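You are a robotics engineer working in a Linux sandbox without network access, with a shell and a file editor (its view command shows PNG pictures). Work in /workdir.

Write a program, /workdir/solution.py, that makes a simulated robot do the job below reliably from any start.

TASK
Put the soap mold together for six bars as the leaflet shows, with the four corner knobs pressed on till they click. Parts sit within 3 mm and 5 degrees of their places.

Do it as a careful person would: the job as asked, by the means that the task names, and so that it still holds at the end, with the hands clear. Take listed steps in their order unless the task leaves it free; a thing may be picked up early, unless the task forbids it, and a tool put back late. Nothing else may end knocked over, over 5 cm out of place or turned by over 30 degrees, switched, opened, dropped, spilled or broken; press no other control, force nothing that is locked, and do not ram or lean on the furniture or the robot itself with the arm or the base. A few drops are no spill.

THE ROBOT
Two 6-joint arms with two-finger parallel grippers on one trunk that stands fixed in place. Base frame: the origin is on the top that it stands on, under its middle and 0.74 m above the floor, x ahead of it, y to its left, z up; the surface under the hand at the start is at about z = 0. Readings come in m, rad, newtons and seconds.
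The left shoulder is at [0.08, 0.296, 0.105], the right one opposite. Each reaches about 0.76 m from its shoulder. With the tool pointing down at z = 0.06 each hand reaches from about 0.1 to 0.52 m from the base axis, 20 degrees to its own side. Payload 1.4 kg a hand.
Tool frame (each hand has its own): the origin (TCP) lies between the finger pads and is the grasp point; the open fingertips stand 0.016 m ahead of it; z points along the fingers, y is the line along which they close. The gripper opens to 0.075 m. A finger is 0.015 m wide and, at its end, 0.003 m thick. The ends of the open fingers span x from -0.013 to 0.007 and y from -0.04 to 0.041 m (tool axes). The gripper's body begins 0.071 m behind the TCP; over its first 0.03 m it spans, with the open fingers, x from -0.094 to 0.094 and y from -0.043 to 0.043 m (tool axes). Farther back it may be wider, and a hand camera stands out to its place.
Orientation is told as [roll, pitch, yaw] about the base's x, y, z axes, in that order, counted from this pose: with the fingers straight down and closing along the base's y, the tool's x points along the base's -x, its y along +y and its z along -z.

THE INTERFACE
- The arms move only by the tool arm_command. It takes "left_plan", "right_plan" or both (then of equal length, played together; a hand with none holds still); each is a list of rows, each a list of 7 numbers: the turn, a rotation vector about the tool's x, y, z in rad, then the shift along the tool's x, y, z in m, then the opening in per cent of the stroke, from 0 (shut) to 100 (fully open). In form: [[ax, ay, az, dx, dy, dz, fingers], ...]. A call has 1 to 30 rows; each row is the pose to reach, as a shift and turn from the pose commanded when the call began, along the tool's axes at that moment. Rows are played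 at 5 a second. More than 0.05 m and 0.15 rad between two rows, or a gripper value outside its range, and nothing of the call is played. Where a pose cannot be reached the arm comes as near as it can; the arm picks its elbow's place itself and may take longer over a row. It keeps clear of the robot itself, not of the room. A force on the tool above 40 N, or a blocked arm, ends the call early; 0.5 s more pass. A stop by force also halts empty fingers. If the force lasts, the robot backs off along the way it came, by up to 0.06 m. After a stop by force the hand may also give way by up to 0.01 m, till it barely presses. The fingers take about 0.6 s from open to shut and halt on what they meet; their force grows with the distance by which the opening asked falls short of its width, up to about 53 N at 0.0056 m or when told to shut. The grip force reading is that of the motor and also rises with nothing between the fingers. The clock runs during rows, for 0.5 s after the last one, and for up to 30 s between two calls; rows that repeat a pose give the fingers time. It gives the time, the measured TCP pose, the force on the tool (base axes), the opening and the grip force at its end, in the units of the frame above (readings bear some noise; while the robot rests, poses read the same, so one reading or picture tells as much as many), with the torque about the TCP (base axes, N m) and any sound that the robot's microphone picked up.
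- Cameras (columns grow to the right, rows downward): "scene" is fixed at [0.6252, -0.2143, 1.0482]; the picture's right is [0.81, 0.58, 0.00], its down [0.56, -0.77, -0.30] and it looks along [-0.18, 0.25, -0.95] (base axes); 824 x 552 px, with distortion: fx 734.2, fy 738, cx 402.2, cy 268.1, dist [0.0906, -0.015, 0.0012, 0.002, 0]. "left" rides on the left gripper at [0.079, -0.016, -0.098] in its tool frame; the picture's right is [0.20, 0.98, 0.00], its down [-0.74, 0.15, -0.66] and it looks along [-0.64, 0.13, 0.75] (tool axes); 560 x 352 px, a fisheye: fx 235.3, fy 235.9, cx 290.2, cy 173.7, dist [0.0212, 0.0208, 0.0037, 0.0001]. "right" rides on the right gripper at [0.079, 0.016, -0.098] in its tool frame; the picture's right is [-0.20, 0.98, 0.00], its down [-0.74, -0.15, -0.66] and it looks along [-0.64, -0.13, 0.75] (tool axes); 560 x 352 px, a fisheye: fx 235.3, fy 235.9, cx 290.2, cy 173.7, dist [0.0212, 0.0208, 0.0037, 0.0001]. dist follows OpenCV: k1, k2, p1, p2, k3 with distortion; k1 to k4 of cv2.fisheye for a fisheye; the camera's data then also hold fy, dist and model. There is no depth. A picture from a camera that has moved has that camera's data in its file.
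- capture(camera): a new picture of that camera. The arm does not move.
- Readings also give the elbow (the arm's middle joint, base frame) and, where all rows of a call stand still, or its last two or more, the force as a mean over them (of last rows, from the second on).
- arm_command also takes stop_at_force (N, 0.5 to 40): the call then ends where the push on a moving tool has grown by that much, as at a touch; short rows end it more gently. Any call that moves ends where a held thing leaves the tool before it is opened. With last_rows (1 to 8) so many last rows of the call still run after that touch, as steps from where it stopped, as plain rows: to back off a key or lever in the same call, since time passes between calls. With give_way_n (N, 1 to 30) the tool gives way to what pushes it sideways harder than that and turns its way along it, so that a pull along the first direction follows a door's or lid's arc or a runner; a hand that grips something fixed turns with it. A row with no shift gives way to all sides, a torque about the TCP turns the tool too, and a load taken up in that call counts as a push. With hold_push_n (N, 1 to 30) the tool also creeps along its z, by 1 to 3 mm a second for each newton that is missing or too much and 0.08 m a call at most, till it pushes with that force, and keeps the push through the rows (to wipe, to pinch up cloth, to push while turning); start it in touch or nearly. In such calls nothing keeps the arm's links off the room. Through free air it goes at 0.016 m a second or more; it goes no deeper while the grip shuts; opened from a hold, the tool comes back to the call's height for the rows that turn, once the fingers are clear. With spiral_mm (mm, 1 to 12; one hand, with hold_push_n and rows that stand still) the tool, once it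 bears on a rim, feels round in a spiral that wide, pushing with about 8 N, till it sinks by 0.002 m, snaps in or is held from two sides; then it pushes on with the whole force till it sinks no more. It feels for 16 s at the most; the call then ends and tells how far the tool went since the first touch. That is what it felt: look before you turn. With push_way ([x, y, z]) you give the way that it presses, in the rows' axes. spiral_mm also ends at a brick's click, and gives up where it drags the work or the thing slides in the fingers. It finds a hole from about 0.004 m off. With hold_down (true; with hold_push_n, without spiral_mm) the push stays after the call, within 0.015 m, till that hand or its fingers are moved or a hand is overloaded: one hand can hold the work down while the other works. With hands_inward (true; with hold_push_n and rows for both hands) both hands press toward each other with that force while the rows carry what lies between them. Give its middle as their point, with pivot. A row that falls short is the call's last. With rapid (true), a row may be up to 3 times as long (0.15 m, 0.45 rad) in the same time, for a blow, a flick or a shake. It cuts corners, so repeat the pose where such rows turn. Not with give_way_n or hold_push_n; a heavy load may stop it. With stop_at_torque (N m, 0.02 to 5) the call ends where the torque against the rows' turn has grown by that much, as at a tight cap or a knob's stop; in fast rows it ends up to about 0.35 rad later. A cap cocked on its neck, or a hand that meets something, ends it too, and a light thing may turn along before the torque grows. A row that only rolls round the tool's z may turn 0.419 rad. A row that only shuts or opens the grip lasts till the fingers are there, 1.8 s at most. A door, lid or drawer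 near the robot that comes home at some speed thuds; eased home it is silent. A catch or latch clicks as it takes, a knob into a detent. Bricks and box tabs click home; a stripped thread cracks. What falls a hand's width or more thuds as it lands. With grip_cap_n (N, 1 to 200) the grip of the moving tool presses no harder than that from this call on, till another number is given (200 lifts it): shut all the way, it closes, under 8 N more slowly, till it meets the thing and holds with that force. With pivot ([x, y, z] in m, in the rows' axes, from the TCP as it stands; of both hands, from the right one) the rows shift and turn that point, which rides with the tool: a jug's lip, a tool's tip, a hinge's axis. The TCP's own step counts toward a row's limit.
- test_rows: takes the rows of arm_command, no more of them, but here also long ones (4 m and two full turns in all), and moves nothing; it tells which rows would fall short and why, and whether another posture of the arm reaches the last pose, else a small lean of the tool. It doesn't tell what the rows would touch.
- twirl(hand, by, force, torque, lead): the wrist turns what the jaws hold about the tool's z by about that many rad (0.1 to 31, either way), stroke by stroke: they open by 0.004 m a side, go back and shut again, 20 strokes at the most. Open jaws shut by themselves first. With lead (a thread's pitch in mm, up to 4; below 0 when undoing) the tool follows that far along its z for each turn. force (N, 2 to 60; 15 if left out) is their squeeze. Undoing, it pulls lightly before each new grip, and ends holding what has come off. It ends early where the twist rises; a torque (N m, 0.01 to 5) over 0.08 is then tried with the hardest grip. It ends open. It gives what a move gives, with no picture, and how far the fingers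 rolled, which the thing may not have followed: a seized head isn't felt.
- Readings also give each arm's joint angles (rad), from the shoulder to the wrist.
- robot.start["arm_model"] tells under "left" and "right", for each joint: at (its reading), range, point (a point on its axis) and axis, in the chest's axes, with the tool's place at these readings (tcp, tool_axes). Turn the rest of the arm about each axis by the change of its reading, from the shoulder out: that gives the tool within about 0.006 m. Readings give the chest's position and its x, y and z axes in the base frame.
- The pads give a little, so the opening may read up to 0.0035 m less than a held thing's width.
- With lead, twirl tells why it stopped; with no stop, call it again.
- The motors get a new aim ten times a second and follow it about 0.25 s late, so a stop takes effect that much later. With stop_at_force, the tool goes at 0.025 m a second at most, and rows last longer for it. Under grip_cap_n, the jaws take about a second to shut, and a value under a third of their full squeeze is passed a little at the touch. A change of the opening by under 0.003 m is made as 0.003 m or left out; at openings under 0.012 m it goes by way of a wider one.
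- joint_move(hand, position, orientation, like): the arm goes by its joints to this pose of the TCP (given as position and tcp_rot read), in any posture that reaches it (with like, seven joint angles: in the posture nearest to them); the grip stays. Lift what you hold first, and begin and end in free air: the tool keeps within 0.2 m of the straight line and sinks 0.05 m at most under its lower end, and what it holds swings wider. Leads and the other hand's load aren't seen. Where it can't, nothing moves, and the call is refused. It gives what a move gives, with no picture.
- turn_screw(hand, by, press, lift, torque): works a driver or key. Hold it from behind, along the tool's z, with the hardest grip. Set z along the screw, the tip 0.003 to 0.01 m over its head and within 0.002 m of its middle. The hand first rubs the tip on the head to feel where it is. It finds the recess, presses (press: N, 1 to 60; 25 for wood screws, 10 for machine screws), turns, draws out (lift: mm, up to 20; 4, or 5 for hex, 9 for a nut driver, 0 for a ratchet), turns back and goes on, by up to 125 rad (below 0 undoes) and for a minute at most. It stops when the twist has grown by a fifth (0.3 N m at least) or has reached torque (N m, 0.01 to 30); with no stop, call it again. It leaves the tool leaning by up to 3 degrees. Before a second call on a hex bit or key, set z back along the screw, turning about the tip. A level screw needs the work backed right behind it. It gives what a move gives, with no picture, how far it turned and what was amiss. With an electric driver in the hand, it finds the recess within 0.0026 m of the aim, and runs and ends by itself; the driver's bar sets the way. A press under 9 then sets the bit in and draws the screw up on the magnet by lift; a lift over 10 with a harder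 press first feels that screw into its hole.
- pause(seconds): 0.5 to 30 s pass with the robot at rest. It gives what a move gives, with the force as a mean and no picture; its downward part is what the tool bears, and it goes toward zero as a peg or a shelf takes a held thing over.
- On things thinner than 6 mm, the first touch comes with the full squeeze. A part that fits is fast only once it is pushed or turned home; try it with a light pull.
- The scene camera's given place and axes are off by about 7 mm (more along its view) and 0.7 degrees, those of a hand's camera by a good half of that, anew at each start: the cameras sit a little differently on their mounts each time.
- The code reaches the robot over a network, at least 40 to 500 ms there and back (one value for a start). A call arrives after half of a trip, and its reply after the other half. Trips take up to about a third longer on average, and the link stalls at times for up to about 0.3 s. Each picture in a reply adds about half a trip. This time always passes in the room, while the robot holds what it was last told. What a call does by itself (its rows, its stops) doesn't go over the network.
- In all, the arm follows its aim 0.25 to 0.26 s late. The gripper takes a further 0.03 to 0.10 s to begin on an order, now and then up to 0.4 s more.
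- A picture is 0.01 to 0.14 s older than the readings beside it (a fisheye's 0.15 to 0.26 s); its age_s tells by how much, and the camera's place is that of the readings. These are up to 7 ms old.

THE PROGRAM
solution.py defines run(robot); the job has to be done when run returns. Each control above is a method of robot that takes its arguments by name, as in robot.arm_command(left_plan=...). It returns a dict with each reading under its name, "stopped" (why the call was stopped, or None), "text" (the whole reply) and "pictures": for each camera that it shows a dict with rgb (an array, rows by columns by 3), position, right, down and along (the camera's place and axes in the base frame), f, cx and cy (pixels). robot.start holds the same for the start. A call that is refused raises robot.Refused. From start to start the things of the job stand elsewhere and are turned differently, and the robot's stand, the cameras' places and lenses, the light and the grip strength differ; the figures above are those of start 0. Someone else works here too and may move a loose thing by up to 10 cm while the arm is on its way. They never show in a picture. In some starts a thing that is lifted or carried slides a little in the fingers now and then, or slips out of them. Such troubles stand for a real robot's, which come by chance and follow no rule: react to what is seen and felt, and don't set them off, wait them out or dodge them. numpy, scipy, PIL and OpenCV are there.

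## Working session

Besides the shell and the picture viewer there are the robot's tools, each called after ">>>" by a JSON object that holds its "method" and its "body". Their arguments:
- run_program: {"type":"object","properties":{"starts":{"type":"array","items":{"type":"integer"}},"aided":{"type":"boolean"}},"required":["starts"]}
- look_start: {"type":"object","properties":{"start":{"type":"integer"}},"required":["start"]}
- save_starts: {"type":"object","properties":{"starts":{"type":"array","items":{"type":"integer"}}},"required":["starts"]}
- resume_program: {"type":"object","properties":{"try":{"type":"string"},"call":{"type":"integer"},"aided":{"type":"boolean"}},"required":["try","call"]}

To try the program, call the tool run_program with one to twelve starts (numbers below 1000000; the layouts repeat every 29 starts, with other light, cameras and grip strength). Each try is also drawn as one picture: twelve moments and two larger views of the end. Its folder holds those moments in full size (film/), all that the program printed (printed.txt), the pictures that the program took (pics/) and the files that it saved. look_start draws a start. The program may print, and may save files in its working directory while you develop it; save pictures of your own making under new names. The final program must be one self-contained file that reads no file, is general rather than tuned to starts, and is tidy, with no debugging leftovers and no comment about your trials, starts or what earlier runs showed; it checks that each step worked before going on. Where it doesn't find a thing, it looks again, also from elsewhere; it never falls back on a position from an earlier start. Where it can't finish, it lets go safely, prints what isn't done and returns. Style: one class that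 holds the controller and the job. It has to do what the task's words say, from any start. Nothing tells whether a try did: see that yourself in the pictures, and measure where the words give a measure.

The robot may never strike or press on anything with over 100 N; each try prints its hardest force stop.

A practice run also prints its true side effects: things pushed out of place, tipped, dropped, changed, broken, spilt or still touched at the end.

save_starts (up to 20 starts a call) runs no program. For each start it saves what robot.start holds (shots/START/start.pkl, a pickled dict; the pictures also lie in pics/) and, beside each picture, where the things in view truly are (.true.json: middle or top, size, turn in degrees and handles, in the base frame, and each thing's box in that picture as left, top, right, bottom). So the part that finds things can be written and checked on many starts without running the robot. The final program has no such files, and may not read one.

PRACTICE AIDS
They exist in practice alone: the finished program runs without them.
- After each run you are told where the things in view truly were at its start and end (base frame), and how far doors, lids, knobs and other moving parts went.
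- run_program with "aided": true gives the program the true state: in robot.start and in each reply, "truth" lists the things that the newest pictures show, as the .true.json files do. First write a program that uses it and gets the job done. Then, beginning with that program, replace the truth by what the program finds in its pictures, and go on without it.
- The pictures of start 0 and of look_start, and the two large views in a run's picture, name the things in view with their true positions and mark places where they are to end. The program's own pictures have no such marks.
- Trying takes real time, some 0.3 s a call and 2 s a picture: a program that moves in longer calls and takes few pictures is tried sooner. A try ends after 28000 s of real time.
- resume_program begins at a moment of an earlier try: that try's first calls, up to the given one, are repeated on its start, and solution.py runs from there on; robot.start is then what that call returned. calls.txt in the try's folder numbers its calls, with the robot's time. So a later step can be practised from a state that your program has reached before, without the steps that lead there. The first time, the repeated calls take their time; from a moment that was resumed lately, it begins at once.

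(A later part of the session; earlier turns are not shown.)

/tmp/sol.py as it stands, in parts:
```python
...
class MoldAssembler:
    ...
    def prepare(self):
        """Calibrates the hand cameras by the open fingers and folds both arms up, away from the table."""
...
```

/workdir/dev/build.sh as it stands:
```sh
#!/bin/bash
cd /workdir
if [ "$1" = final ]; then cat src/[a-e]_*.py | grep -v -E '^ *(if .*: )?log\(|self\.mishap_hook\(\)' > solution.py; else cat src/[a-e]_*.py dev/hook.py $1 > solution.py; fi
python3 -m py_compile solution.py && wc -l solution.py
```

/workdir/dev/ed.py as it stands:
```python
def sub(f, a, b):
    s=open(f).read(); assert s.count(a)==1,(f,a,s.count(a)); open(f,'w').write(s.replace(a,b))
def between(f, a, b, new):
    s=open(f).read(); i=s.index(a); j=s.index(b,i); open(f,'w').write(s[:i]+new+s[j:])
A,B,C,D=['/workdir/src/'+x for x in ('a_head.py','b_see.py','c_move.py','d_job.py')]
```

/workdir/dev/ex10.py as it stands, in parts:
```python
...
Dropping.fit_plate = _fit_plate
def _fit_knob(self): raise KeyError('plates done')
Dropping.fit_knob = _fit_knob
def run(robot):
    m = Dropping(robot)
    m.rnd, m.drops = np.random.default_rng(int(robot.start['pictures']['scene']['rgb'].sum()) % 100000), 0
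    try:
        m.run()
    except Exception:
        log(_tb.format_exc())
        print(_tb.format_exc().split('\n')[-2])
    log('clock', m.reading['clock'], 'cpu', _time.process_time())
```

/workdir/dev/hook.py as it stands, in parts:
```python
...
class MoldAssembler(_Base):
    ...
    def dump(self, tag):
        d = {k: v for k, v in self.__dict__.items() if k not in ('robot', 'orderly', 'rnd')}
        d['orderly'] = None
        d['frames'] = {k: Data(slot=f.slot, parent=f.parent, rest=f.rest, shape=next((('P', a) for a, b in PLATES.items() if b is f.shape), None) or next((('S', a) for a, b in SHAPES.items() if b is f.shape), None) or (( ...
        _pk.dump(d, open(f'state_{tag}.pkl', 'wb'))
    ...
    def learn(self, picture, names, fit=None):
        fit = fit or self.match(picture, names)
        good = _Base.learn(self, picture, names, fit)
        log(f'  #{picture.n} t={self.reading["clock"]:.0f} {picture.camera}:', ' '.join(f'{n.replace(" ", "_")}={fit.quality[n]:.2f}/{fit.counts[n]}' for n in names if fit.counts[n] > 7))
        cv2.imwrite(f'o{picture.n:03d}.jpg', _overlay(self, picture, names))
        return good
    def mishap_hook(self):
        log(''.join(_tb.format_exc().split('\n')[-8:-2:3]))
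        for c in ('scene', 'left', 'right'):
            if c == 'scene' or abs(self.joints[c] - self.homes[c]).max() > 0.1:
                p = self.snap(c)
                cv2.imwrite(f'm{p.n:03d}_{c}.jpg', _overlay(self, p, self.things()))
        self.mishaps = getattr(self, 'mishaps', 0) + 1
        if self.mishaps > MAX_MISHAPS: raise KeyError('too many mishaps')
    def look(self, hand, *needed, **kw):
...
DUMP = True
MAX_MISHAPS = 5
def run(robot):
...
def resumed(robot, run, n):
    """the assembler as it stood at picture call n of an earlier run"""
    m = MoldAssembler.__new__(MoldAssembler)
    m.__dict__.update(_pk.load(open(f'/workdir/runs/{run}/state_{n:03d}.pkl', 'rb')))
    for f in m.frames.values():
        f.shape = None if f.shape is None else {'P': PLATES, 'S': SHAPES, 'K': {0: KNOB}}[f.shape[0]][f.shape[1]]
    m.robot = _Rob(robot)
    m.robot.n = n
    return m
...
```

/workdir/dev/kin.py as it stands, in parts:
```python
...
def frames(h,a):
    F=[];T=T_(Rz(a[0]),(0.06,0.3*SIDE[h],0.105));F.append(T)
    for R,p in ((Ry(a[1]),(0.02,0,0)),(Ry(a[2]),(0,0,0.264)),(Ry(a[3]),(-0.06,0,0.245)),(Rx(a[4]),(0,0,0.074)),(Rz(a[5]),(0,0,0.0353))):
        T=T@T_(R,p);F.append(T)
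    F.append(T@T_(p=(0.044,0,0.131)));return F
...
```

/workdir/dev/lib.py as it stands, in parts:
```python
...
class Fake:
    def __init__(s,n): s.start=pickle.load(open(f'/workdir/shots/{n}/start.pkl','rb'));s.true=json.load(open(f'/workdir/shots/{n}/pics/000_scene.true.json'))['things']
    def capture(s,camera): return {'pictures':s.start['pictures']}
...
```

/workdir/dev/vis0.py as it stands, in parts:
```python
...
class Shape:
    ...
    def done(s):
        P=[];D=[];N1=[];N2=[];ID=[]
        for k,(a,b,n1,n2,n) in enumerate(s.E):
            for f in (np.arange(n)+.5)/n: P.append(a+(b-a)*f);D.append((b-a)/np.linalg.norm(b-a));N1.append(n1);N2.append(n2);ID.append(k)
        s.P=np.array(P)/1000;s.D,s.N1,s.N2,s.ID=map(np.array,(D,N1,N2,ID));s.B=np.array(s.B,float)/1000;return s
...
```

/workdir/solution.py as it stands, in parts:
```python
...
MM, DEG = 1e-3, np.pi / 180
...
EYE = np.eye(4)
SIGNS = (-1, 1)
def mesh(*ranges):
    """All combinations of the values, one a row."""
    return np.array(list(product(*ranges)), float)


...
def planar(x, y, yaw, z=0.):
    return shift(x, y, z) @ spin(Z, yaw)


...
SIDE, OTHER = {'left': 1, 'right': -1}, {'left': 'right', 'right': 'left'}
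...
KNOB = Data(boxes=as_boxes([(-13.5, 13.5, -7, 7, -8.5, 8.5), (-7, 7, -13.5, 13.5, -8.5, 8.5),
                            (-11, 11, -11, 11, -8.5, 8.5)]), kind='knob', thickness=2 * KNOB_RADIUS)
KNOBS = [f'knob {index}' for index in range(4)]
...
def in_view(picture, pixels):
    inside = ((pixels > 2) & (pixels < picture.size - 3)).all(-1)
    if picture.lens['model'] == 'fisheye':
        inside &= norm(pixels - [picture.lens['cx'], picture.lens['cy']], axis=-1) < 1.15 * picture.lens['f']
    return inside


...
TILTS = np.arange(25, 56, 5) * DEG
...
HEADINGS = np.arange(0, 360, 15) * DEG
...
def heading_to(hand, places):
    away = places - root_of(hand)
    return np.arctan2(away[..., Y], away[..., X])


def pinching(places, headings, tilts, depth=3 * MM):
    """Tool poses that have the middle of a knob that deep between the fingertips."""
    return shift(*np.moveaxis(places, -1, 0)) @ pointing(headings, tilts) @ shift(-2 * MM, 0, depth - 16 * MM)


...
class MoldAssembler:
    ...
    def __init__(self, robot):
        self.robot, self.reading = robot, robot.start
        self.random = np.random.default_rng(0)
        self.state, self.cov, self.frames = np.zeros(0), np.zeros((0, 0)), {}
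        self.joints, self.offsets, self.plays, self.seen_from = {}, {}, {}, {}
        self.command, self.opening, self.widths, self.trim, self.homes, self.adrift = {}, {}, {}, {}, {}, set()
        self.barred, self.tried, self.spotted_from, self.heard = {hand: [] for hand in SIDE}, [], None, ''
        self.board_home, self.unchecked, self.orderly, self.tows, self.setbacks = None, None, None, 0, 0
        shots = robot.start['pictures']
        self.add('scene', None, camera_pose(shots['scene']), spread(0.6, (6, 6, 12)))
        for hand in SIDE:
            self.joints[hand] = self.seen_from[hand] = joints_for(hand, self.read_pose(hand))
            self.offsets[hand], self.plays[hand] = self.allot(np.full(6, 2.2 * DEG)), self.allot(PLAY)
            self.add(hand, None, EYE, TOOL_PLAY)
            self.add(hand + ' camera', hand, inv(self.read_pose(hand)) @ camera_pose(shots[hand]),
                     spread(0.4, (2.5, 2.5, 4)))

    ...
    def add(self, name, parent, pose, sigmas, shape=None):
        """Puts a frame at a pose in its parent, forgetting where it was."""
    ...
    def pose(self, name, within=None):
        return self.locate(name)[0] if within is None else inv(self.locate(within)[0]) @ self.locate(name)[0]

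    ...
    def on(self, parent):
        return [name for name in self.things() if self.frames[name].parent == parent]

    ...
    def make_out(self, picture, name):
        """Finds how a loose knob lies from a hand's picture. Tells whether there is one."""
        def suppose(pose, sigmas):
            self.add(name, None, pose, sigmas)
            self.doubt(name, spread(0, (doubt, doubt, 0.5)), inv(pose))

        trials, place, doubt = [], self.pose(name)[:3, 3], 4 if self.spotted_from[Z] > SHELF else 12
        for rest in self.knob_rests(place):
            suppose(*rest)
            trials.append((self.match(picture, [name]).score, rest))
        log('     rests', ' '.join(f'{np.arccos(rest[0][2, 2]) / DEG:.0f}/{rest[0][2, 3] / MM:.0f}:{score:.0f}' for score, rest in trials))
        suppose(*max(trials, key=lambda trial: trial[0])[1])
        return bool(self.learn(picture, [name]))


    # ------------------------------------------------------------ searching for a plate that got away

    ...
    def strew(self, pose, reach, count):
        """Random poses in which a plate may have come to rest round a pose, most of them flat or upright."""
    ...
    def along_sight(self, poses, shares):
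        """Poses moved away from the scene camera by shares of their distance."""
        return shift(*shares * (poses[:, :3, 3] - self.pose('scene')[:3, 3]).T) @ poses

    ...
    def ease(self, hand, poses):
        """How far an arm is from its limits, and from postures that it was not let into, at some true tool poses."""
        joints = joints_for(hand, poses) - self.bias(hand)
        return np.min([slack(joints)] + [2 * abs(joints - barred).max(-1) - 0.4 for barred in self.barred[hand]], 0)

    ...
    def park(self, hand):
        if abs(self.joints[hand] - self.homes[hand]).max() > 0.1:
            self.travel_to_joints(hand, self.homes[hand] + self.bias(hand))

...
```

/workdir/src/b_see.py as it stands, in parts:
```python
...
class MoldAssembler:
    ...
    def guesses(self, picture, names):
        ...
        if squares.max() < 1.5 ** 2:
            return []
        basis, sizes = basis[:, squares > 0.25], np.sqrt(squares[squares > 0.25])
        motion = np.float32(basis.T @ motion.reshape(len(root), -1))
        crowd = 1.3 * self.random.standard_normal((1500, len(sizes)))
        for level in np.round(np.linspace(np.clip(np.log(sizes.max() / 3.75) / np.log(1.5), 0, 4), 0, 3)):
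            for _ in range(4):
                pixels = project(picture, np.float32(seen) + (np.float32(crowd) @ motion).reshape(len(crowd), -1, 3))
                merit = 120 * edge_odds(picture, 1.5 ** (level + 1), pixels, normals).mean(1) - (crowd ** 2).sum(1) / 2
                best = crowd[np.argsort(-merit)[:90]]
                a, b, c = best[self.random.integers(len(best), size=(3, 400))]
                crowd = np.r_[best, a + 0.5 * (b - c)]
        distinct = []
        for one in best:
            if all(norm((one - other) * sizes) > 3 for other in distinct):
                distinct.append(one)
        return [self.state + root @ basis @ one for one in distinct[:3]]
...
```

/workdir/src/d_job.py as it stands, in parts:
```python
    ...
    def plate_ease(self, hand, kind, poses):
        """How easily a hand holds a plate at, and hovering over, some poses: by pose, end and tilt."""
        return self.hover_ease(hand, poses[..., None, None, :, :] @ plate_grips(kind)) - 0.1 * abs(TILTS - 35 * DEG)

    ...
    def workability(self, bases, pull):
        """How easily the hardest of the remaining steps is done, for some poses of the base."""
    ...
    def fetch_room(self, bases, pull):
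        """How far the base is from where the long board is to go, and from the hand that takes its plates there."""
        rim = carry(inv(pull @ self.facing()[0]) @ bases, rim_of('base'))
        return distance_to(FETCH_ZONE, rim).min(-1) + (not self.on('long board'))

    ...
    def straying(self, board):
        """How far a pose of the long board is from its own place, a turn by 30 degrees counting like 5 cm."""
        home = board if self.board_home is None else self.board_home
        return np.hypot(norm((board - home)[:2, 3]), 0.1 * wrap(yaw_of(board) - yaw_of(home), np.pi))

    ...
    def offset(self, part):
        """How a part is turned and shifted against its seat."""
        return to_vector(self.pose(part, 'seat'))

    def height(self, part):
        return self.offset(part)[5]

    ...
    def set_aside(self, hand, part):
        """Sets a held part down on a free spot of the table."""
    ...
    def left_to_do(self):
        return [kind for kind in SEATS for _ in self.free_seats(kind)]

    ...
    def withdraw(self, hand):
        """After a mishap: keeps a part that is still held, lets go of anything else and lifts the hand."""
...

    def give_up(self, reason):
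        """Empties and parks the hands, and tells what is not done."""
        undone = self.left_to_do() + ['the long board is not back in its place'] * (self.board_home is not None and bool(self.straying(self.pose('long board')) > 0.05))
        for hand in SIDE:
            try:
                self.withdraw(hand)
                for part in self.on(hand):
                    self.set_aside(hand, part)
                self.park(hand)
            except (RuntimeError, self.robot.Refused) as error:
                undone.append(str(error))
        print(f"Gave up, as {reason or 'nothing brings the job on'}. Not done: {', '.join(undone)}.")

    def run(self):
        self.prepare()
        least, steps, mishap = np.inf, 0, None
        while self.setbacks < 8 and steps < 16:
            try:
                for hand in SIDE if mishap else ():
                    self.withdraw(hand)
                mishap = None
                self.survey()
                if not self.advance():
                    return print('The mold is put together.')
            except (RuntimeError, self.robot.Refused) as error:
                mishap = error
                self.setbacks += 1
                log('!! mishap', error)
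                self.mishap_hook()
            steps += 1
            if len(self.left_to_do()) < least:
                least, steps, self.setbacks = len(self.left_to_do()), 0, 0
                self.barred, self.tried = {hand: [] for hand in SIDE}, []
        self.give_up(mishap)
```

>>> {"method": "run_program", "body": {"starts": [200,201,202,203,204,205,206,207,208,209,210,211], "aided": true}}

```text
start 200: the program ran to its end; ended at 15 s after 7 calls; force stops 0; side effects: none; picture: runs/030_start200/film.png
truly, at the start (base frame, m): soap mold base middle [0.501, 0.08, 0.042], turned -17.0 degrees; long mold wall middle [0.779, 0.04, 0.035], turned -3.0 degrees; short mold wall middle [0.153, 0.138, 0.035], turned 90.0 degrees; cross divider middle [0.257, 0.138, 0.045], turned 90.0 degrees; long mold wall middle [0.783, 0.11, 0.035], turned -3.0 degrees; short mold wall middle [0.205, 0.138, 0.035], turned 90.0 degrees; cross divider middle [0.309, 0.138, 0.045], turned 90.0 degrees; long divider middle [0.787, 0.18, 0.035], turned -3.0 degrees; corner knob middle [0.101, 0.125, 0.015], turned 1.0 degrees; corner knob middle [0.205, 0.028, 0.019], turned 0.0 degrees; corner knob middle [0.257, 0.028, 0.019], turned 0.0 degrees; corner knob middle [0.361, 0.092, 0.014], turned -83.0 degrees; soap mold leaflet middle [0.525, 0.348, 0.133], turned -1.0 degrees; parts board middle [0.225, 0.093, 0.012], turned 0.0 degrees; parts board middle [0.782, 0.105, 0.012], turned -3.0 degrees
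truly, at the end (base frame, m): soap mold base middle [0.501, 0.08, 0.042], turned -17.0 degrees; long mold wall middle [0.779, 0.04, 0.035], turned -3.0 degrees; short mold wall middle [0.153, 0.138, 0.035], turned 90.0 degrees; cross divider middle [0.257, 0.138, 0.045], turned 90.0 degrees; long mold wall middle [0.783, 0.11, 0.035], turned -3.0 degrees; short mold wall middle [0.205, 0.138, 0.035], turned 90.0 degrees; cross divider middle [0.309, 0.138, 0.045], turned 90.0 degrees; long divider middle [0.787, 0.18, 0.035], turned -3.0 degrees; corner knob middle [0.101, 0.125, 0.015], turned 1.0 degrees; corner knob middle [0.205, 0.028, 0.019], turned 0.0 degrees; corner knob middle [0.257, 0.028, 0.019], turned 0.0 degrees; corner knob middle [0.361, 0.092, 0.014], turned -83.0 degrees; parts board middle [0.225, 0.093, 0.012], turned 0.0 degrees; soap mold leaflet middle [0.525, 0.348, 0.133], turned -1.0 degrees
base 14/0 long  543/-3 short 15/1 leafl 16/-2 knobs 4 [17, 15, 17, 15] cam [ 0.24 -0.23  1.04] calls 7

start 201: the program ran to its end; ended at 12 s after 7 calls; force stops 0; side effects: none; picture: runs/030_start201/film.png
truly, at the start (base frame, m): soap mold base middle [0.504, 0.017, 0.042], turned -111.0 degrees; long mold wall middle [0.769, 0.04, 0.035], turned 3.0 degrees; short mold wall middle [0.153, 0.138, 0.035], turned 90.0 degrees; cross divider middle [0.257, 0.138, 0.045], turned 90.0 degrees; long mold wall middle [0.765, 0.11, 0.035], turned 3.0 degrees; short mold wall middle [0.205, 0.138, 0.035], turned 90.0 degrees; cross divider middle [0.309, 0.138, 0.045], turned 90.0 degrees; long divider middle [0.762, 0.18, 0.035], turned 3.0 degrees; corner knob middle [0.206, 0.223, 0.014], turned 171.0 degrees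; corner knob middle [0.125, 0.012, 0.019], turned 84.0 degrees; corner knob middle [0.102, 0.1, 0.015], turned 71.0 degrees; corner knob middle [0.333, 0.012, 0.019], turned 150.0 degrees; soap mold leaflet middle [0.516, 0.349, 0.133], turned -1.0 degrees; parts board middle [0.225, 0.093, 0.012], turned 0.0 degrees; parts board middle [0.766, 0.105, 0.012], turned 3.0 degrees
truly, at the end (base frame, m): soap mold base middle [0.504, 0.017, 0.042], turned -111.0 degrees; long mold wall middle [0.769, 0.04, 0.035], turned 3.0 degrees; short mold wall middle [0.153, 0.138, 0.035], turned 90.0 degrees; cross divider middle [0.257, 0.138, 0.045], turned 90.0 degrees; long mold wall middle [0.765, 0.11, 0.035], turned 3.0 degrees; short mold wall middle [0.205, 0.138, 0.035], turned 90.0 degrees; cross divider middle [0.309, 0.138, 0.045], turned 90.0 degrees; long divider middle [0.762, 0.18, 0.035], turned 3.0 degrees; corner knob middle [0.206, 0.223, 0.014], turned 171.0 degrees; corner knob middle [0.125, 0.012, 0.019], turned 84.0 degrees; corner knob middle [0.102, 0.1, 0.015], turned 71.0 degrees; corner knob middle [0.333, 0.012, 0.019], turned 150.0 degrees; parts board middle [0.225, 0.093, 0.012], turned 0.0 degrees; soap mold leaflet middle [0.516, 0.349, 0.133], turned -1.0 degrees
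base 22/-1 long  548/3 short 20/-0 leafl 15/0 knobs 4 [17, 20, 20, 21] cam [ 0.39 -0.52  1.34] calls 7

start 202: the program ran to its end; ended at 13 s after 7 calls; force stops 0; side effects: none; picture: runs/030_start202/film.png
truly, at the start (base frame, m): soap mold base middle [0.515, 0.019, 0.042], turned 105.0 degrees; long mold wall middle [0.789, 0.024, 0.035], turned 12.0 degrees; short mold wall middle [0.16, 0.139, 0.035], turned 89.0 degrees; cross divider middle [0.263, 0.137, 0.045], turned 89.0 degrees; long mold wall middle [0.774, 0.092, 0.035], turned 12.0 degrees; short mold wall middle [0.212, 0.138, 0.035], turned 89.0 degrees; cross divider middle [0.315, 0.136, 0.045], turned 89.0 degrees; long divider middle [0.76, 0.161, 0.035], turned 12.0 degrees; corner knob middle [0.336, -0.008, 0.019], turned 155.0 degrees; corner knob middle [0.209, 0.028, 0.019], turned -1.0 degrees; corner knob middle [0.354, 0.127, 0.015], turned 24.0 degrees; corner knob middle [0.16, 0.222, 0.015], turned -95.0 degrees; soap mold leaflet middle [0.495, 0.343, 0.133], turned 0.0 degrees; parts board middle [0.231, 0.093, 0.012], turned -1.0 degrees; parts board middle [0.776, 0.088, 0.012], turned 12.0 degrees
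truly, at the end (base frame, m): soap mold base middle [0.515, 0.019, 0.042], turned 105.0 degrees; long mold wall middle [0.789, 0.024, 0.035], turned 12.0 degrees; short mold wall middle [0.16, 0.139, 0.035], turned 89.0 degrees; cross divider middle [0.263, 0.137, 0.045], turned 89.0 degrees; long mold wall middle [0.774, 0.092, 0.035], turned 12.0 degrees; short mold wall middle [0.212, 0.138, 0.035], turned 89.0 degrees; cross divider middle [0.315, 0.136, 0.045], turned 89.0 degrees; long divider middle [0.76, 0.161, 0.035], turned 12.0 degrees; corner knob middle [0.336, -0.008, 0.019], turned 155.0 degrees; corner knob middle [0.209, 0.028, 0.019], turned -1.0 degrees; corner knob middle [0.354, 0.127, 0.015], turned 24.0 degrees; corner knob middle [0.16, 0.222, 0.015], turned -95.0 degrees; soap mold leaflet middle [0.495, 0.343, 0.133], turned 0.0 degrees; parts board middle [0.231, 0.093, 0.012], turned -1.0 degrees
base 13/-1 long  555/12 short 15/-1 leafl 11/-1 knobs 4 [15, 16, 13, 13] cam [ 0.55 -0.28  1.08] calls 7

start 203: the program ran to its end; ended at 13 s after 7 calls; force stops 0; side effects: none; picture: runs/030_start203/film.png
truly, at the start (base frame, m): soap mold base middle [0.538, -0.007, 0.042], turned -95.0 degrees; long mold wall middle [0.779, 0.03, 0.035], turned 2.0 degrees; short mold wall middle [0.157, 0.139, 0.035], turned 86.0 degrees; cross divider middle [0.26, 0.131, 0.045], turned 86.0 degrees; long mold wall middle [0.776, 0.1, 0.035], turned 2.0 degrees; short mold wall middle [0.208, 0.135, 0.035], turned 86.0 degrees; cross divider middle [0.312, 0.127, 0.045], turned 86.0 degrees; long divider middle [0.773, 0.17, 0.035], turned 2.0 degrees; corner knob middle [0.145, -0.006, 0.019], turned 118.0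 degrees; corner knob middle [0.2, 0.025, 0.019], turned -4.0 degrees; corner knob middle [0.117, 0.109, 0.019], turned 144.0 degrees; corner knob middle [0.352, 0.142, 0.015], turned 154.0 degrees; soap mold leaflet middle [0.491, 0.348, 0.133], turned 0.0 degrees; parts board middle [0.225, 0.089, 0.012], turned -4.0 degrees; parts board middle [0.776, 0.095, 0.012], turned 2.0 degrees
truly, at the end (base frame, m): soap mold base middle [0.538, -0.007, 0.042], turned -95.0 degrees; long mold wall middle [0.779, 0.03, 0.035], turned 2.0 degrees; short mold wall middle [0.157, 0.139, 0.035], turned 86.0 degrees; cross divider middle [0.26, 0.131, 0.045], turned 86.0 degrees; long mold wall middle [0.776, 0.1, 0.035], turned 2.0 degrees; short mold wall middle [0.208, 0.135, 0.035], turned 86.0 degrees; cross divider middle [0.312, 0.127, 0.045], turned 86.0 degrees; long divider middle [0.773, 0.17, 0.035], turned 2.0 degrees; corner knob middle [0.145, -0.006, 0.019], turned 118.0 degrees; corner knob middle [0.2, 0.025, 0.019], turned -4.0 degrees; corner knob middle [0.117, 0.109, 0.019], turned 144.0 degrees; corner knob middle [0.352, 0.142, 0.015], turned 154.0 degrees; soap mold leaflet middle [0.491, 0.348, 0.133], turned 0.0 degrees; parts board middle [0.225, 0.089, 0.012], turned -4.0 degrees
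base 21/0 long  540/7 short 24/-0 leafl 27/1 knobs 4 [22, 22, 23, 23] cam [ 0.37 -0.32  1.03] calls 7

start 204: the program ran to its end; ended at 13 s after 7 calls; force stops 0; side effects: none; picture: runs/030_start204/film.png
truly, at the start (base frame, m): soap mold base middle [0.506, 0.084, 0.042], turned -62.0 degrees; long mold wall middle [0.765, 0.02, 0.035], turned -3.0 degrees; short mold wall middle [0.153, 0.138, 0.035], turned 90.0 degrees; cross divider middle [0.257, 0.138, 0.045], turned 90.0 degrees; long mold wall middle [0.768, 0.09, 0.035], turned -3.0 degrees; short mold wall middle [0.205, 0.138, 0.035], turned 90.0 degrees; cross divider middle [0.309, 0.138, 0.045], turned 90.0 degrees; long divider middle [0.772, 0.16, 0.035], turned -3.0 degrees; corner knob middle [0.165, 0.222, 0.015], turned 2.0 degrees; corner knob middle [0.153, -0.011, 0.019], turned -68.0 degrees; corner knob middle [0.337, 0.031, 0.019], turned -60.0 degrees; corner knob middle [0.191, 0.05, 0.019], turned -138.0 degrees; soap mold leaflet middle [0.47, 0.344, 0.133], turned 0.0 degrees; parts board middle [0.225, 0.093, 0.012], turned 0.0 degrees; parts board middle [0.768, 0.085, 0.012], turned -3.0 degrees
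truly, at the end (base frame, m): soap mold base middle [0.506, 0.084, 0.042], turned -62.0 degrees; long mold wall middle [0.765, 0.02, 0.035], turned -3.0 degrees; short mold wall middle [0.153, 0.138, 0.035], turned 90.0 degrees; cross divider middle [0.257, 0.138, 0.045], turned 90.0 degrees; long mold wall middle [0.768, 0.09, 0.035], turned -3.0 degrees; short mold wall middle [0.205, 0.138, 0.035], turned 90.0 degrees; cross divider middle [0.309, 0.138, 0.045], turned 90.0 degrees; long divider middle [0.772, 0.16, 0.035], turned -3.0 degrees; corner knob middle [0.165, 0.222, 0.015], turned 2.0 degrees; corner knob middle [0.153, -0.011, 0.019], turned -68.0 degrees; corner knob middle [0.337, 0.031, 0.019], turned -60.0 degrees; corner knob middle [0.191, 0.05, 0.019], turned -138.0 degrees; soap mold leaflet middle [0.47, 0.344, 0.133], turned 0.0 degrees; parts board middle [0.225, 0.093, 0.012], turned 0.0 degrees
base 8/-0 long  541/-3 short 9/0 leafl 8/0 knobs 4 [8, 9, 9, 8] cam [ 0.58 -0.35  1.04] calls 7

start 205: the program ran to its end; ended at 14 s after 7 calls; force stops 0; side effects: none; picture: runs/030_start205/film.png
truly, at the start (base frame, m): soap mold base middle [0.32, 0.205, 0.042], turned -1.0 degrees; long mold wall middle [0.338, -0.102, 0.035], turned -91.0 degrees; short mold wall middle [0.438, 0.547, 0.035], turned 0.0 degrees; cross divider middle [0.438, 0.443, 0.045], turned 0.0 degrees; long mold wall middle [0.408, -0.103, 0.035], turned -91.0 degrees; short mold wall middle [0.438, 0.495, 0.035], turned 0.0 degrees; cross divider middle [0.438, 0.391, 0.045], turned 0.0 degrees; long divider middle [0.478, -0.105, 0.035], turned -91.0 degrees; corner knob middle [0.31, 0.58, 0.019], turned -180.0 degrees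; corner knob middle [0.328, 0.495, 0.019], turned -90.0 degrees; corner knob middle [0.308, 0.372, 0.019], turned 5.0 degrees; corner knob middle [0.353, 0.352, 0.015], turned 112.0 degrees; teal washcloth middle [0.355, -0.28, 0.023], its own corners [[0.35, -0.289, 0.003], [0.463, -0.302, 0.005], [0.404, -0.333, 0.036], [0.226, -0.307, 0.003]], 26% lying open; parts board middle [0.403, -0.103, 0.012], turned -91.0 degrees; parts board middle [0.393, 0.475, 0.012], turned -90.0 degrees
truly, at the end (base frame, m): soap mold base middle [0.32, 0.205, 0.042], turned -1.0 degrees; long mold wall middle [0.338, -0.102, 0.035], turned -91.0 degrees; short mold wall middle [0.438, 0.547, 0.035], turned 0.0 degrees; cross divider middle [0.438, 0.443, 0.045], turned 0.0 degrees; long mold wall middle [0.408, -0.103, 0.035], turned -91.0 degrees; short mold wall middle [0.438, 0.495, 0.035], turned 0.0 degrees; cross divider middle [0.438, 0.391, 0.045], turned 0.0 degrees; long divider middle [0.478, -0.105, 0.035], turned -91.0 degrees; corner knob middle [0.31, 0.58, 0.019], turned -180.0 degrees; corner knob middle [0.328, 0.495, 0.019], turned -90.0 degrees; corner knob middle [0.308, 0.372, 0.019], turned 5.0 degrees; corner knob middle [0.353, 0.352, 0.015], turned 112.0 degrees; teal washcloth middle [0.355, -0.28, 0.023], its own corners [[0.35, -0.289, 0.003], [0.463, -0.302, 0.005], [0.404, -0.333, 0.036], [0.226, -0.307, 0.003]], 26% lying open; parts board middle [0.393, 0.475, 0.012], turned -90.0 degrees; parts board middle [0.403, -0.103, 0.012], turned -91.0 degrees
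base 9/-0 long  9/-0 short 7/-0 leaflet ? knobs 4 [9, 8, 11, 10] cam [0.08 0.   1.08] calls 7

start 206: the program ran to its end; ended at 12 s after 7 calls; force stops 0; side effects: none; picture: runs/030_start206/film.png
truly, at the start (base frame, m): soap mold base middle [0.486, 0.03, 0.042], turned -173.0 degrees; long mold wall middle [0.78, 0.02, 0.035], turned 12.0 degrees; short mold wall middle [0.153, 0.138, 0.035], turned 90.0 degrees; cross divider middle [0.257, 0.138, 0.045], turned 90.0 degrees; long mold wall middle [0.765, 0.088, 0.035], turned 12.0 degrees; short mold wall middle [0.205, 0.138, 0.035], turned 90.0 degrees; cross divider middle [0.309, 0.138, 0.045], turned 90.0 degrees; long divider middle [0.751, 0.157, 0.035], turned 12.0 degrees; corner knob middle [0.094, 0.158, 0.009], turned 162.0 degrees; corner knob middle [0.101, 0.077, 0.014], turned -115.0 degrees; corner knob middle [0.122, 0.009, 0.019], turned -9.0 degrees; corner knob middle [0.309, 0.028, 0.019], turned 0.0 degrees; soap mold leaflet middle [0.521, 0.348, 0.133], turned 0.0 degrees; parts board middle [0.225, 0.093, 0.012], turned 0.0 degrees; parts board middle [0.766, 0.084, 0.012], turned 12.0 degrees
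truly, at the end (base frame, m): soap mold base middle [0.486, 0.03, 0.042], turned -173.0 degrees; long mold wall middle [0.78, 0.02, 0.035], turned 12.0 degrees; short mold wall middle [0.153, 0.138, 0.035], turned 90.0 degrees; cross divider middle [0.257, 0.138, 0.045], turned 90.0 degrees; long mold wall middle [0.765, 0.088, 0.035], turned 12.0 degrees; short mold wall middle [0.205, 0.138, 0.035], turned 90.0 degrees; cross divider middle [0.309, 0.138, 0.045], turned 90.0 degrees; long divider middle [0.751, 0.157, 0.035], turned 12.0 degrees; corner knob middle [0.094, 0.158, 0.009], turned 162.0 degrees; corner knob middle [0.101, 0.077, 0.014], turned -115.0 degrees; corner knob middle [0.122, 0.009, 0.019], turned -9.0 degrees; corner knob middle [0.309, 0.028, 0.019], turned 0.0 degrees; parts board middle [0.225, 0.093, 0.012], turned 0.0 degrees; soap mold leaflet middle [0.521, 0.348, 0.133], turned 0.0 degrees
base 11/1 long  532/13 short 12/1 leafl 15/1 knobs 4 [12, 12, 10, 9] cam [ 0.57 -0.23  1.07] calls 7

start 207: the program ran to its end; ended at 12 s after 7 calls; force stops 0; side effects: none; picture: runs/030_start207/film.png
truly, at the start (base frame, m): soap mold base middle [0.539, 0.015, 0.042], turned -109.0 degrees; long mold wall middle [0.775, 0.028, 0.035], turned 0.0 degrees; short mold wall middle [0.153, 0.138, 0.035], turned 90.0 degrees; cross divider middle [0.257, 0.138, 0.045], turned 90.0 degrees; long mold wall middle [0.775, 0.098, 0.035], turned 0.0 degrees; short mold wall middle [0.205, 0.138, 0.035], turned 90.0 degrees; cross divider middle [0.309, 0.138, 0.045], turned 90.0 degrees; long divider middle [0.775, 0.168, 0.035], turned 0.0 degrees; corner knob middle [0.347, 0.076, 0.016], turned -94.0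 degrees; corner knob middle [0.35, 0.172, 0.014], turned 63.0 degrees; corner knob middle [0.203, 0.035, 0.019], turned -15.0 degrees; corner knob middle [0.103, 0.157, 0.015], turned -118.0 degrees; soap mold leaflet middle [0.455, 0.338, 0.133], turned -2.0 degrees; parts board middle [0.225, 0.093, 0.012], turned 0.0 degrees; parts board middle [0.775, 0.093, 0.012], turned 0.0 degrees
truly, at the end (base frame, m): soap mold base middle [0.539, 0.015, 0.042], turned -109.0 degrees; long mold wall middle [0.775, 0.028, 0.035], turned 0.0 degrees; short mold wall middle [0.153, 0.138, 0.035], turned 90.0 degrees; cross divider middle [0.257, 0.138, 0.045], turned 90.0 degrees; long mold wall middle [0.775, 0.098, 0.035], turned 0.0 degrees; short mold wall middle [0.205, 0.138, 0.035], turned 90.0 degrees; cross divider middle [0.309, 0.138, 0.045], turned 90.0 degrees; long divider middle [0.775, 0.168, 0.035], turned 0.0 degrees; corner knob middle [0.347, 0.076, 0.016], turned -94.0 degrees; corner knob middle [0.35, 0.172, 0.014], turned 63.0 degrees; corner knob middle [0.203, 0.035, 0.019], turned -15.0 degrees; corner knob middle [0.103, 0.157, 0.015], turned -118.0 degrees; soap mold leaflet middle [0.455, 0.338, 0.133], turned -2.0 degrees; parts board middle [0.225, 0.093, 0.012], turned 0.0 degrees
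base 8/0 long  547/0 short 9/0 leafl 4/-0 knobs 4 [5, 9, 7, 8] cam [ 0.48 -0.31  1.06] calls 7

start 208: the program ran to its end; ended at 10 s after 7 calls; force stops 0; side effects: none; picture: runs/030_start208/film.png
truly, at the start (base frame, m): soap mold base middle [0.5, 0.048, 0.042], turned -160.0 degrees; long mold wall middle [0.766, 0.026, 0.035], turned 2.0 degrees; short mold wall middle [0.128, 0.111, 0.035], turned 100.0 degrees; cross divider middle [0.23, 0.13, 0.045], turned 100.0 degrees; long mold wall middle [0.763, 0.096, 0.035], turned 2.0 degrees; short mold wall middle [0.179, 0.12, 0.035], turned 100.0 degrees; cross divider middle [0.281, 0.139, 0.045], turned 100.0 degrees; long divider middle [0.761, 0.166, 0.035], turned 2.0 degrees; corner knob middle [0.16, 0.035, 0.019], turned -56.0 degrees; corner knob middle [0.237, 0.033, 0.019], turned 63.0 degrees; corner knob middle [0.104, 0.048, 0.019], turned -55.0 degrees; corner knob middle [0.301, 0.031, 0.019], turned 10.0 degrees; soap mold leaflet middle [0.444, 0.351, 0.133], turned 0.0 degrees; parts board middle [0.207, 0.08, 0.012], turned 10.0 degrees
truly, at the end (base frame, m): soap mold base middle [0.5, 0.048, 0.042], turned -160.0 degrees; long mold wall middle [0.766, 0.026, 0.035], turned 2.0 degrees; short mold wall middle [0.128, 0.111, 0.035], turned 100.0 degrees; cross divider middle [0.23, 0.13, 0.045], turned 100.0 degrees; long mold wall middle [0.763, 0.096, 0.035], turned 2.0 degrees; short mold wall middle [0.179, 0.12, 0.035], turned 100.0 degrees; cross divider middle [0.281, 0.139, 0.045], turned 100.0 degrees; long divider middle [0.761, 0.166, 0.035], turned 2.0 degrees; corner knob middle [0.16, 0.035, 0.019], turned -56.0 degrees; corner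 knob middle [0.237, 0.033, 0.019], turned 63.0 degrees; corner knob middle [0.104, 0.048, 0.019], turned -55.0 degrees; corner knob middle [0.301, 0.031, 0.019], turned 10.0 degrees; soap mold leaflet middle [0.444, 0.351, 0.133], turned 0.0 degrees; parts board middle [0.207, 0.08, 0.012], turned 10.0 degrees
base 14/-0 long  548/-8 short 15/0 leafl 17/0 knobs 4 [13, 16, 16, 16] cam [ 0.14 -0.18  1.  ] calls 7

start 209: the program ran to its end; ended at 14 s after 7 calls; force stops 0; side effects: none; picture: runs/030_start209/film.png
truly, at the start (base frame, m): soap mold base middle [0.517, 0.041, 0.042], turned 123.0 degrees; long mold wall middle [0.781, 0.024, 0.035], turned -5.0 degrees; short mold wall middle [0.154, 0.134, 0.035], turned 93.0 degrees; cross divider middle [0.258, 0.141, 0.045], turned 93.0 degrees; long mold wall middle [0.787, 0.094, 0.035], turned -5.0 degrees; short mold wall middle [0.206, 0.138, 0.035], turned 93.0 degrees; cross divider middle [0.31, 0.144, 0.045], turned 93.0 degrees; long divider middle [0.793, 0.164, 0.035], turned -5.0 degrees; corner knob middle [0.195, 0.046, 0.019], turned -15.0 degrees; corner knob middle [0.109, 0.034, 0.015], turned 91.0 degrees; corner knob middle [0.265, 0.031, 0.019], turned 3.0 degrees; corner knob middle [0.359, 0.214, 0.014], turned -83.0 degrees; soap mold leaflet middle [0.456, 0.349, 0.133], turned -1.0 degrees; parts board middle [0.229, 0.094, 0.012], turned 3.0 degrees; parts board middle [0.787, 0.089, 0.012], turned -5.0 degrees
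truly, at the end (base frame, m): soap mold base middle [0.517, 0.041, 0.042], turned 123.0 degrees; long mold wall middle [0.781, 0.024, 0.035], turned -5.0 degrees; short mold wall middle [0.154, 0.134, 0.035], turned 93.0 degrees; cross divider middle [0.258, 0.141, 0.045], turned 93.0 degrees; long mold wall middle [0.787, 0.094, 0.035], turned -5.0 degrees; short mold wall middle [0.206, 0.138, 0.035], turned 93.0 degrees; cross divider middle [0.31, 0.144, 0.045], turned 93.0 degrees; long divider middle [0.793, 0.164, 0.035], turned -5.0 degrees; corner knob middle [0.195, 0.046, 0.019], turned -15.0 degrees; corner knob middle [0.109, 0.034, 0.015], turned 91.0 degrees; corner knob middle [0.265, 0.031, 0.019], turned 3.0 degrees; corner knob middle [0.359, 0.214, 0.014], turned -83.0 degrees; soap mold leaflet middle [0.456, 0.349, 0.133], turned -1.0 degrees; parts board middle [0.229, 0.094, 0.012], turned 3.0 degrees
base 14/0 long  545/-8 short 16/1 leafl 11/0 knobs 4 [17, 15, 15, 17] cam [ 0.49 -0.17  1.07] calls 7

start 210: the program ran to its end; ended at 15 s after 7 calls; force stops 0; side effects: none; picture: runs/030_start210/film.png
truly, at the start (base frame, m): soap mold base middle [0.503, 0.014, 0.042], turned -4.0 degrees; long mold wall middle [0.78, 0.034, 0.035], turned 1.0 degrees; short mold wall middle [0.144, 0.133, 0.035], turned 89.0 degrees; cross divider middle [0.248, 0.131, 0.045], turned 89.0 degrees; long mold wall middle [0.779, 0.104, 0.035], turned 1.0 degrees; short mold wall middle [0.196, 0.132, 0.035], turned 89.0 degrees; cross divider middle [0.3, 0.129, 0.045], turned 89.0 degrees; long divider middle [0.779, 0.174, 0.035], turned 1.0 degrees; corner knob middle [0.105, 0.07, 0.019], turned 153.0 degrees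; corner knob middle [0.217, 0.028, 0.019], turned -48.0 degrees; corner knob middle [0.121, 0.22, 0.014], turned 178.0 degrees; corner knob middle [0.35, 0.002, 0.009], turned 22.0 degrees; soap mold leaflet middle [0.487, 0.348, 0.133], turned 1.0 degrees; parts board middle [0.215, 0.086, 0.012], turned -1.0 degrees; parts board middle [0.78, 0.099, 0.012], turned 1.0 degrees
truly, at the end (base frame, m): soap mold base middle [0.503, 0.014, 0.042], turned -4.0 degrees; long mold wall middle [0.78, 0.034, 0.035], turned 1.0 degrees; short mold wall middle [0.144, 0.133, 0.035], turned 89.0 degrees; cross divider middle [0.248, 0.131, 0.045], turned 89.0 degrees; long mold wall middle [0.779, 0.104, 0.035], turned 1.0 degrees; short mold wall middle [0.196, 0.132, 0.035], turned 89.0 degrees; cross divider middle [0.3, 0.129, 0.045], turned 89.0 degrees; long divider middle [0.779, 0.174, 0.035], turned 1.0 degrees; corner knob middle [0.105, 0.07, 0.019], turned 153.0 degrees; corner knob middle [0.217, 0.028, 0.019], turned -48.0 degrees; corner knob middle [0.121, 0.22, 0.014], turned 178.0 degrees; corner knob middle [0.35, 0.002, 0.009], turned 22.0 degrees; soap mold leaflet middle [0.487, 0.348, 0.133], turned 1.0 degrees; parts board middle [0.215, 0.086, 0.012], turned -1.0 degrees
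base 8/-1 long  570/2 short 9/-0 leafl 6/0 knobs 4 [11, 9, 10, 3] cam [ 0.41 -0.31  1.05] calls 7

start 211: the program ran to its end; ended at 11 s after 7 calls; force stops 0; side effects: none; picture: runs/030_start211/film.png
truly, at the start (base frame, m): soap mold base middle [0.501, 0.086, 0.042], turned 145.0 degrees; long mold wall middle [0.773, 0.027, 0.035], turned 2.0 degrees; short mold wall middle [0.151, 0.151, 0.035], turned 86.0 degrees; cross divider middle [0.255, 0.143, 0.045], turned 86.0 degrees; long mold wall middle [0.771, 0.097, 0.035], turned 2.0 degrees; short mold wall middle [0.203, 0.147, 0.035], turned 86.0 degrees; cross divider middle [0.306, 0.139, 0.045], turned 86.0 degrees; long divider middle [0.769, 0.167, 0.035], turned 2.0 degrees; corner knob middle [0.111, 0.184, 0.019], turned -99.0 degrees; corner knob middle [0.111, 0.126, 0.019], turned 156.0 degrees; corner knob middle [0.199, 0.062, 0.019], turned -160.0 degrees; corner knob middle [0.124, 0.053, 0.019], turned 152.0 degrees; soap mold leaflet middle [0.521, 0.349, 0.133], turned 0.0 degrees; parts board middle [0.219, 0.101, 0.012], turned -4.0 degrees; parts board middle [0.771, 0.092, 0.012], turned 2.0 degrees
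truly, at the end (base frame, m): soap mold base middle [0.501, 0.086, 0.042], turned 145.0 degrees; long mold wall middle [0.773, 0.027, 0.035], turned 2.0 degrees; short mold wall middle [0.151, 0.151, 0.035], turned 86.0 degrees; cross divider middle [0.255, 0.143, 0.045], turned 86.0 degrees; long mold wall middle [0.771, 0.097, 0.035], turned 2.0 degrees; short mold wall middle [0.203, 0.147, 0.035], turned 86.0 degrees; cross divider middle [0.306, 0.139, 0.045], turned 86.0 degrees; long divider middle [0.769, 0.167, 0.035], turned 2.0 degrees; corner knob middle [0.111, 0.184, 0.019], turned -99.0 degrees; corner knob middle [0.111, 0.126, 0.019], turned 156.0 degrees; corner knob middle [0.199, 0.062, 0.019], turned -160.0 degrees; corner knob middle [0.124, 0.053, 0.019], turned 152.0 degrees; parts board middle [0.219, 0.101, 0.012], turned -4.0 degrees; soap mold leaflet middle [0.521, 0.349, 0.133], turned 0.0 degrees
base 2/1 long  552/7 short 5/1 leafl 30/1 knobs 4 [5, 4, 5, 5] cam [ 0.48 -0.49  1.38] calls 7
```

```bash
cd /workdir; grep -n -E '^.{121,}$' src/*.py | grep -v -E ': *(if .*: )?log\('
```

```text
src/a_head.py:223:    post = [(-6, 10, -6, 10)] + [fin for s in SIGNS for fin in ((-14, -6, 3.9 * s, 7.1 * s), (3.9 * s, 7.1 * s, -14, -6))]
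src/a_head.py:438:    """Per pixel, how much it looks like the boards' wood, the walls' green, white plastic or print, and its darkness."""
src/a_head.py:526:    return ((off[..., Z, Z] > np.cos(8 * DEG)) & (off[..., X, X] > 0) & (norm(off[..., :3, 3], axis=-1) < 0.014)).any(-1)
src/b_see.py:77:            twists[:, self.offsets[name]] = twists[:, self.plays[name]] = np.c_[axes, np.cross(links[:6, :3, 3], axes)].T
src/b_see.py:138:        keep = in_view(picture, pixels) & (np.arange(len(points)) * 0.618034 % 1 < pitch / (1.5 if shape is KNOB else 4))
src/b_see.py:263:            u, v = np.add.outer(span * np.cos(yaw), span * np.sin(yaw)), np.add.outer(-span * np.sin(yaw), span * np.cos(yaw))
src/c_move.py:79:        """The hands and tool poses, with merits, that look at a place from a distance or, failing that, from farther."""
src/c_move.py:108:            poses = np.r_[self.along_sight(poses, self.random.normal(0, 0.025, len(poses))), self.strew(likely, 0.04, 15000)]
src/d_job.py:33:            return np.min([self.plate_ease(hand, part[:-2], moves @ self.pose(part))[..., TILTS < steepest].max((-1, -2))
src/d_job.py:39:        length, heading, turn = mesh(np.arange(0.03, 0.22, 0.015), np.arange(-24, 25, 8) * DEG, np.arange(-5, 6) * 3 * DEG).T
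src/d_job.py:56:            eases.append(np.max([self.ease(hand, pinching(tops, heading_to(hand, tops), 25 * DEG)) for hand in SIDE], 0))
src/d_job.py:73:        return self.workability(base, pull)[0] > demand and self.fetch_room(base, pull)[0] > (pull is not EYE) * 0.015 - 0.01
src/d_job.py:417:        if part not in KNOBS and self.height(part) + abs(self.offset(part)[Y]) * self.frames[part].shape.half > 3.5 * MM:
src/d_job.py:441:        spots = planar(*mesh(np.arange(0.2, 0.56, 0.03), np.arange(-0.24, 0.25, 0.03), HEADINGS).T, MM - heights[down].min())
src/d_job.py:734:        undone = self.left_to_do() + ['the long board is not back in its place'] * (self.board_home is not None and bool(self.straying(self.pose('long board')) > 0.05))
```

```bash
cd /workdir/dev; python3 - <<'EOF'
from ed import *
sub(A,"""    post = [(-6, 10, -6, 10)] + [fin for s in SIGNS for fin in ((-14, -6, 3.9 * s, 7.1 * s), (3.9 * s, 7.1 * s, -14, -6))]
""","""    fins = [(3.9 * side, 7.1 * side) for side in SIGNS]
    post = [(-6, 10, -6, 10)] + [(-14, -6, *fin) for fin in fins] + [(*fin, -14, -6) for fin in fins]
""")
sub(A,'''"""Per pixel, how much it looks like the boards' wood, the walls' green, white plastic or print, and its darkness."""''','''"""How much each pixel looks like the boards' wood, the walls' green, white plastic or print, and how dark."""''')
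sub(A,"""    return ((off[..., Z, Z] > np.cos(8 * DEG)) & (off[..., X, X] > 0) & (norm(off[..., :3, 3], axis=-1) < 0.014)).any(-1)
""","""    aligned = (off[..., Z, Z] > np.cos(8 * DEG)) & (off[..., X, X] > 0)
    return (aligned & (norm(off[..., :3, 3], axis=-1) < 0.014)).any(-1)
""")
sub(B,"""            twists[:, self.offsets[name]] = twists[:, self.plays[name]] = np.c_[axes, np.cross(links[:6, :3, 3], axes)].T
""","""            screws = np.c_[axes, np.cross(links[:6, :3, 3], axes)]
            twists[:, self.offsets[name]] = twists[:, self.plays[name]] = screws.T
""")
sub(B,"""        keep = in_view(picture, pixels) & (np.arange(len(points)) * 0.618034 % 1 < pitch / (1.5 if shape is KNOB else 4))
""","""        spacing = 1.5 if shape is KNOB else 4
        keep = in_view(picture, pixels) & (np.arange(len(points)) * 0.618034 % 1 < pitch / spacing)
""")
sub(B,"""            u, v = np.add.outer(span * np.cos(yaw), span * np.sin(yaw)), np.add.outer(-span * np.sin(yaw), span * np.cos(yaw))
""","""            u = np.add.outer(span * np.cos(yaw), span * np.sin(yaw))
            v = np.add.outer(-span * np.sin(yaw), span * np.cos(yaw))
""")
sub(B,"""        return bool(self.learn(picture, [name]))


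""","""        return bool(self.learn(picture, [name]))

""")
sub(C,'''"""The hands and tool poses, with merits, that look at a place from a distance or, failing that, from farther."""''','''"""The hands and tool poses, with merits, that look at a place from a distance or else from farther."""''')
sub(C,"""            poses = np.r_[self.along_sight(poses, self.random.normal(0, 0.025, len(poses))), self.strew(likely, 0.04, 15000)]
""","""            poses = self.along_sight(poses, self.random.normal(0, 0.025, len(poses)))
            poses = np.r_[poses, self.strew(likely, 0.04, 15000)]
""")
sub(D,"""            return np.min([self.plate_ease(hand, part[:-2], moves @ self.pose(part))[..., TILTS < steepest].max((-1, -2))
                           for part in parts], 0)
""","""            eases = np.array([self.plate_ease(hand, part[:-2], moves @ self.pose(part)) for part in parts])
            return eases[..., TILTS < steepest].max((-1, -2)).min(0)
""")
sub(D,"""        length, heading, turn = mesh(np.arange(0.03, 0.22, 0.015), np.arange(-24, 25, 8) * DEG, np.arange(-5, 6) * 3 * DEG).T
""","""        length, heading, turn = (mesh(range(30, 220, 15), range(-24, 25, 8), range(-15, 16, 3)) * [MM, DEG, DEG]).T
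""")
sub(D,"""            eases.append(np.max([self.ease(hand, pinching(tops, heading_to(hand, tops), 25 * DEG)) for hand in SIDE], 0))
""","""            tools = {hand: pinching(tops, heading_to(hand, tops), 25 * DEG) for hand in SIDE}
            eases.append(np.max([self.ease(hand, tools[hand]) for hand in SIDE], 0))
""")
sub(D,"""        return self.workability(base, pull)[0] > demand and self.fetch_room(base, pull)[0] > (pull is not EYE) * 0.015 - 0.01
""","""        room = -0.01 if pull is EYE else 0.005
        return self.workability(base, pull)[0] > demand and self.fetch_room(base, pull)[0] > room
""")
sub(D,"""        if part not in KNOBS and self.height(part) + abs(self.offset(part)[Y]) * self.frames[part].shape.half > 3.5 * MM:
""","""        off = self.offset(part)
        if part not in KNOBS and off[5] + abs(off[Y]) * self.frames[part].shape.half > 3.5 * MM:
""")
sub(D,"""        spots = planar(*mesh(np.arange(0.2, 0.56, 0.03), np.arange(-0.24, 0.25, 0.03), HEADINGS).T, MM - heights[down].min())
        tools = spots @ downs[down]
""","""        spots = mesh(np.arange(0.2, 0.56, 0.03), np.arange(-0.24, 0.25, 0.03), HEADINGS)
        tools = planar(*spots.T, MM - heights[down].min()) @ downs[down]
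""")
between(D,"    def give_up(self, reason):","    def run(self):",'''    def give_up(self, reason):
        """Empties and parks the hands, and tells what is not done."""
        undone = [f'a {kind} is not in place' for kind in self.left_to_do()]
        if self.board_home is not None and self.straying(self.pose('long board')) > 0.05:
            undone.append('the long board is not back in its place')
        for hand in SIDE:
            try:
                self.withdraw(hand)
                for part in self.on(hand):
                    self.set_aside(hand, part)
                self.park(hand)
            except self.troubles as error:
                undone.append(str(error))
        print(f"Gave up, as {reason or 'nothing brings the job on'}. Not done: {', '.join(undone)}.")

''')
sub(D,"except (RuntimeError, self.robot.Refused) as error:\n                mishap","except self.troubles as error:\n                mishap")
sub(B,"""        self.random = np.random.default_rng(0)
""","""        self.random, self.troubles = np.random.default_rng(0), (RuntimeError, ValueError, LookupError, robot.Refused)
""")
EOF
grep -n "KeyError" hook.py ex10.py; sed -i "s/raise KeyError('too many mishaps')/raise SystemError('too many mishaps')/; s/if k not in ('robot', 'orderly', 'rnd')/if k not in ('robot', 'orderly', 'rnd', 'troubles')/; s/    m.robot.n = n/    m.robot.n = n; m.troubles = (RuntimeError, ValueError, LookupError, robot.Refused)/" hook.py; sed -i "s/KeyError('plates done')/SystemError('plates done')/" ex10.py
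sed -i "s/    def __init__(s,n): s.start=/    Refused=KeyError\n    def __init__(s,n): s.start=/" lib.py
cd ..; sed -n '/    def run(self)/,$p' src/d_job.py; dev/build.sh final; python3 -m pyflakes solution.py 2>&1 | head; grep -c -E '^.{121,}$' solution.py; grep -n "log(" solution.py
```

```text
hook.py:71:        if self.mishaps > MAX_MISHAPS: raise KeyError('too many mishaps')
ex10.py:52:def _fit_knob(self): raise KeyError('plates done')
    def run(self):
        self.prepare()
        least, steps, mishap = np.inf, 0, None
        while self.setbacks < 8 and steps < 16:
            try:
                for hand in SIDE if mishap else ():
                    self.withdraw(hand)
                mishap = None
                self.survey()
                if not self.advance():
                    return print('The mold is put together.')
            except self.troubles as error:
                mishap = error
                self.setbacks += 1
                log('!! mishap', error)
                self.mishap_hook()
            steps += 1
            if len(self.left_to_do()) < least:
                least, steps, self.setbacks = len(self.left_to_do()), 0, 0
                self.barred, self.tried = {hand: [] for hand in SIDE}, []
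        self.give_up(mishap)
2149 solution.py
python3.13: No module named pyflakes
0
445:            'white': np.clip(np.log(np.minimum(red, grey)), -0.1, 0.5),
447:            'dark': -np.log(np.maximum(red, np.maximum(green, blue)))}
752:        for level in np.round(np.linspace(np.clip(np.log(sizes.max() / 3.75) / np.log(1.5), 0, 4), 0, 3)):
```

```bash
cd /workdir/dev; python3 - <<'EOF'
from ed import *
sub(B,"""        self.random, self.troubles = np.random.default_rng(0), (RuntimeError, ValueError, LookupError, robot.Refused)
""","""        self.random = np.random.default_rng(0)
""")
sub(D,"            except self.troubles as error:\n                undone","            except Exception as error:\n                undone")
sub(D,"except self.troubles as error:\n                mishap","except Exception as error:\n                mishap")
sub(D,"""        self.prepare()
        least, steps, mishap = np.inf, 0, None
        while self.setbacks < 8 and steps < 16:
            try:
""","""        least, steps, mishap = np.inf, 0, None
        while self.setbacks < 8 and steps < 16:
            try:
                if 'right fingers' not in self.frames:
                    self.prepare()
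""")
sub(B,"for level in np.round(","for grade in np.round(")
sub(B,"1.5 ** (level + 1)","1.5 ** (grade + 1)")
EOF
sed -i "s/SystemError('plates done')/KeyboardInterrupt('plates done')/; s/    except Exception:/    except BaseException:/" ex10.py; sed -i "s/; m.troubles = .*//; s/^MAX_MISHAPS = 5/MAX_MISHAPS = 9/" hook.py; cd ..; dev/build.sh; rm -rf /tmp/src_031; cp -r src /tmp/src_031
```

```text
2282 solution.py
```

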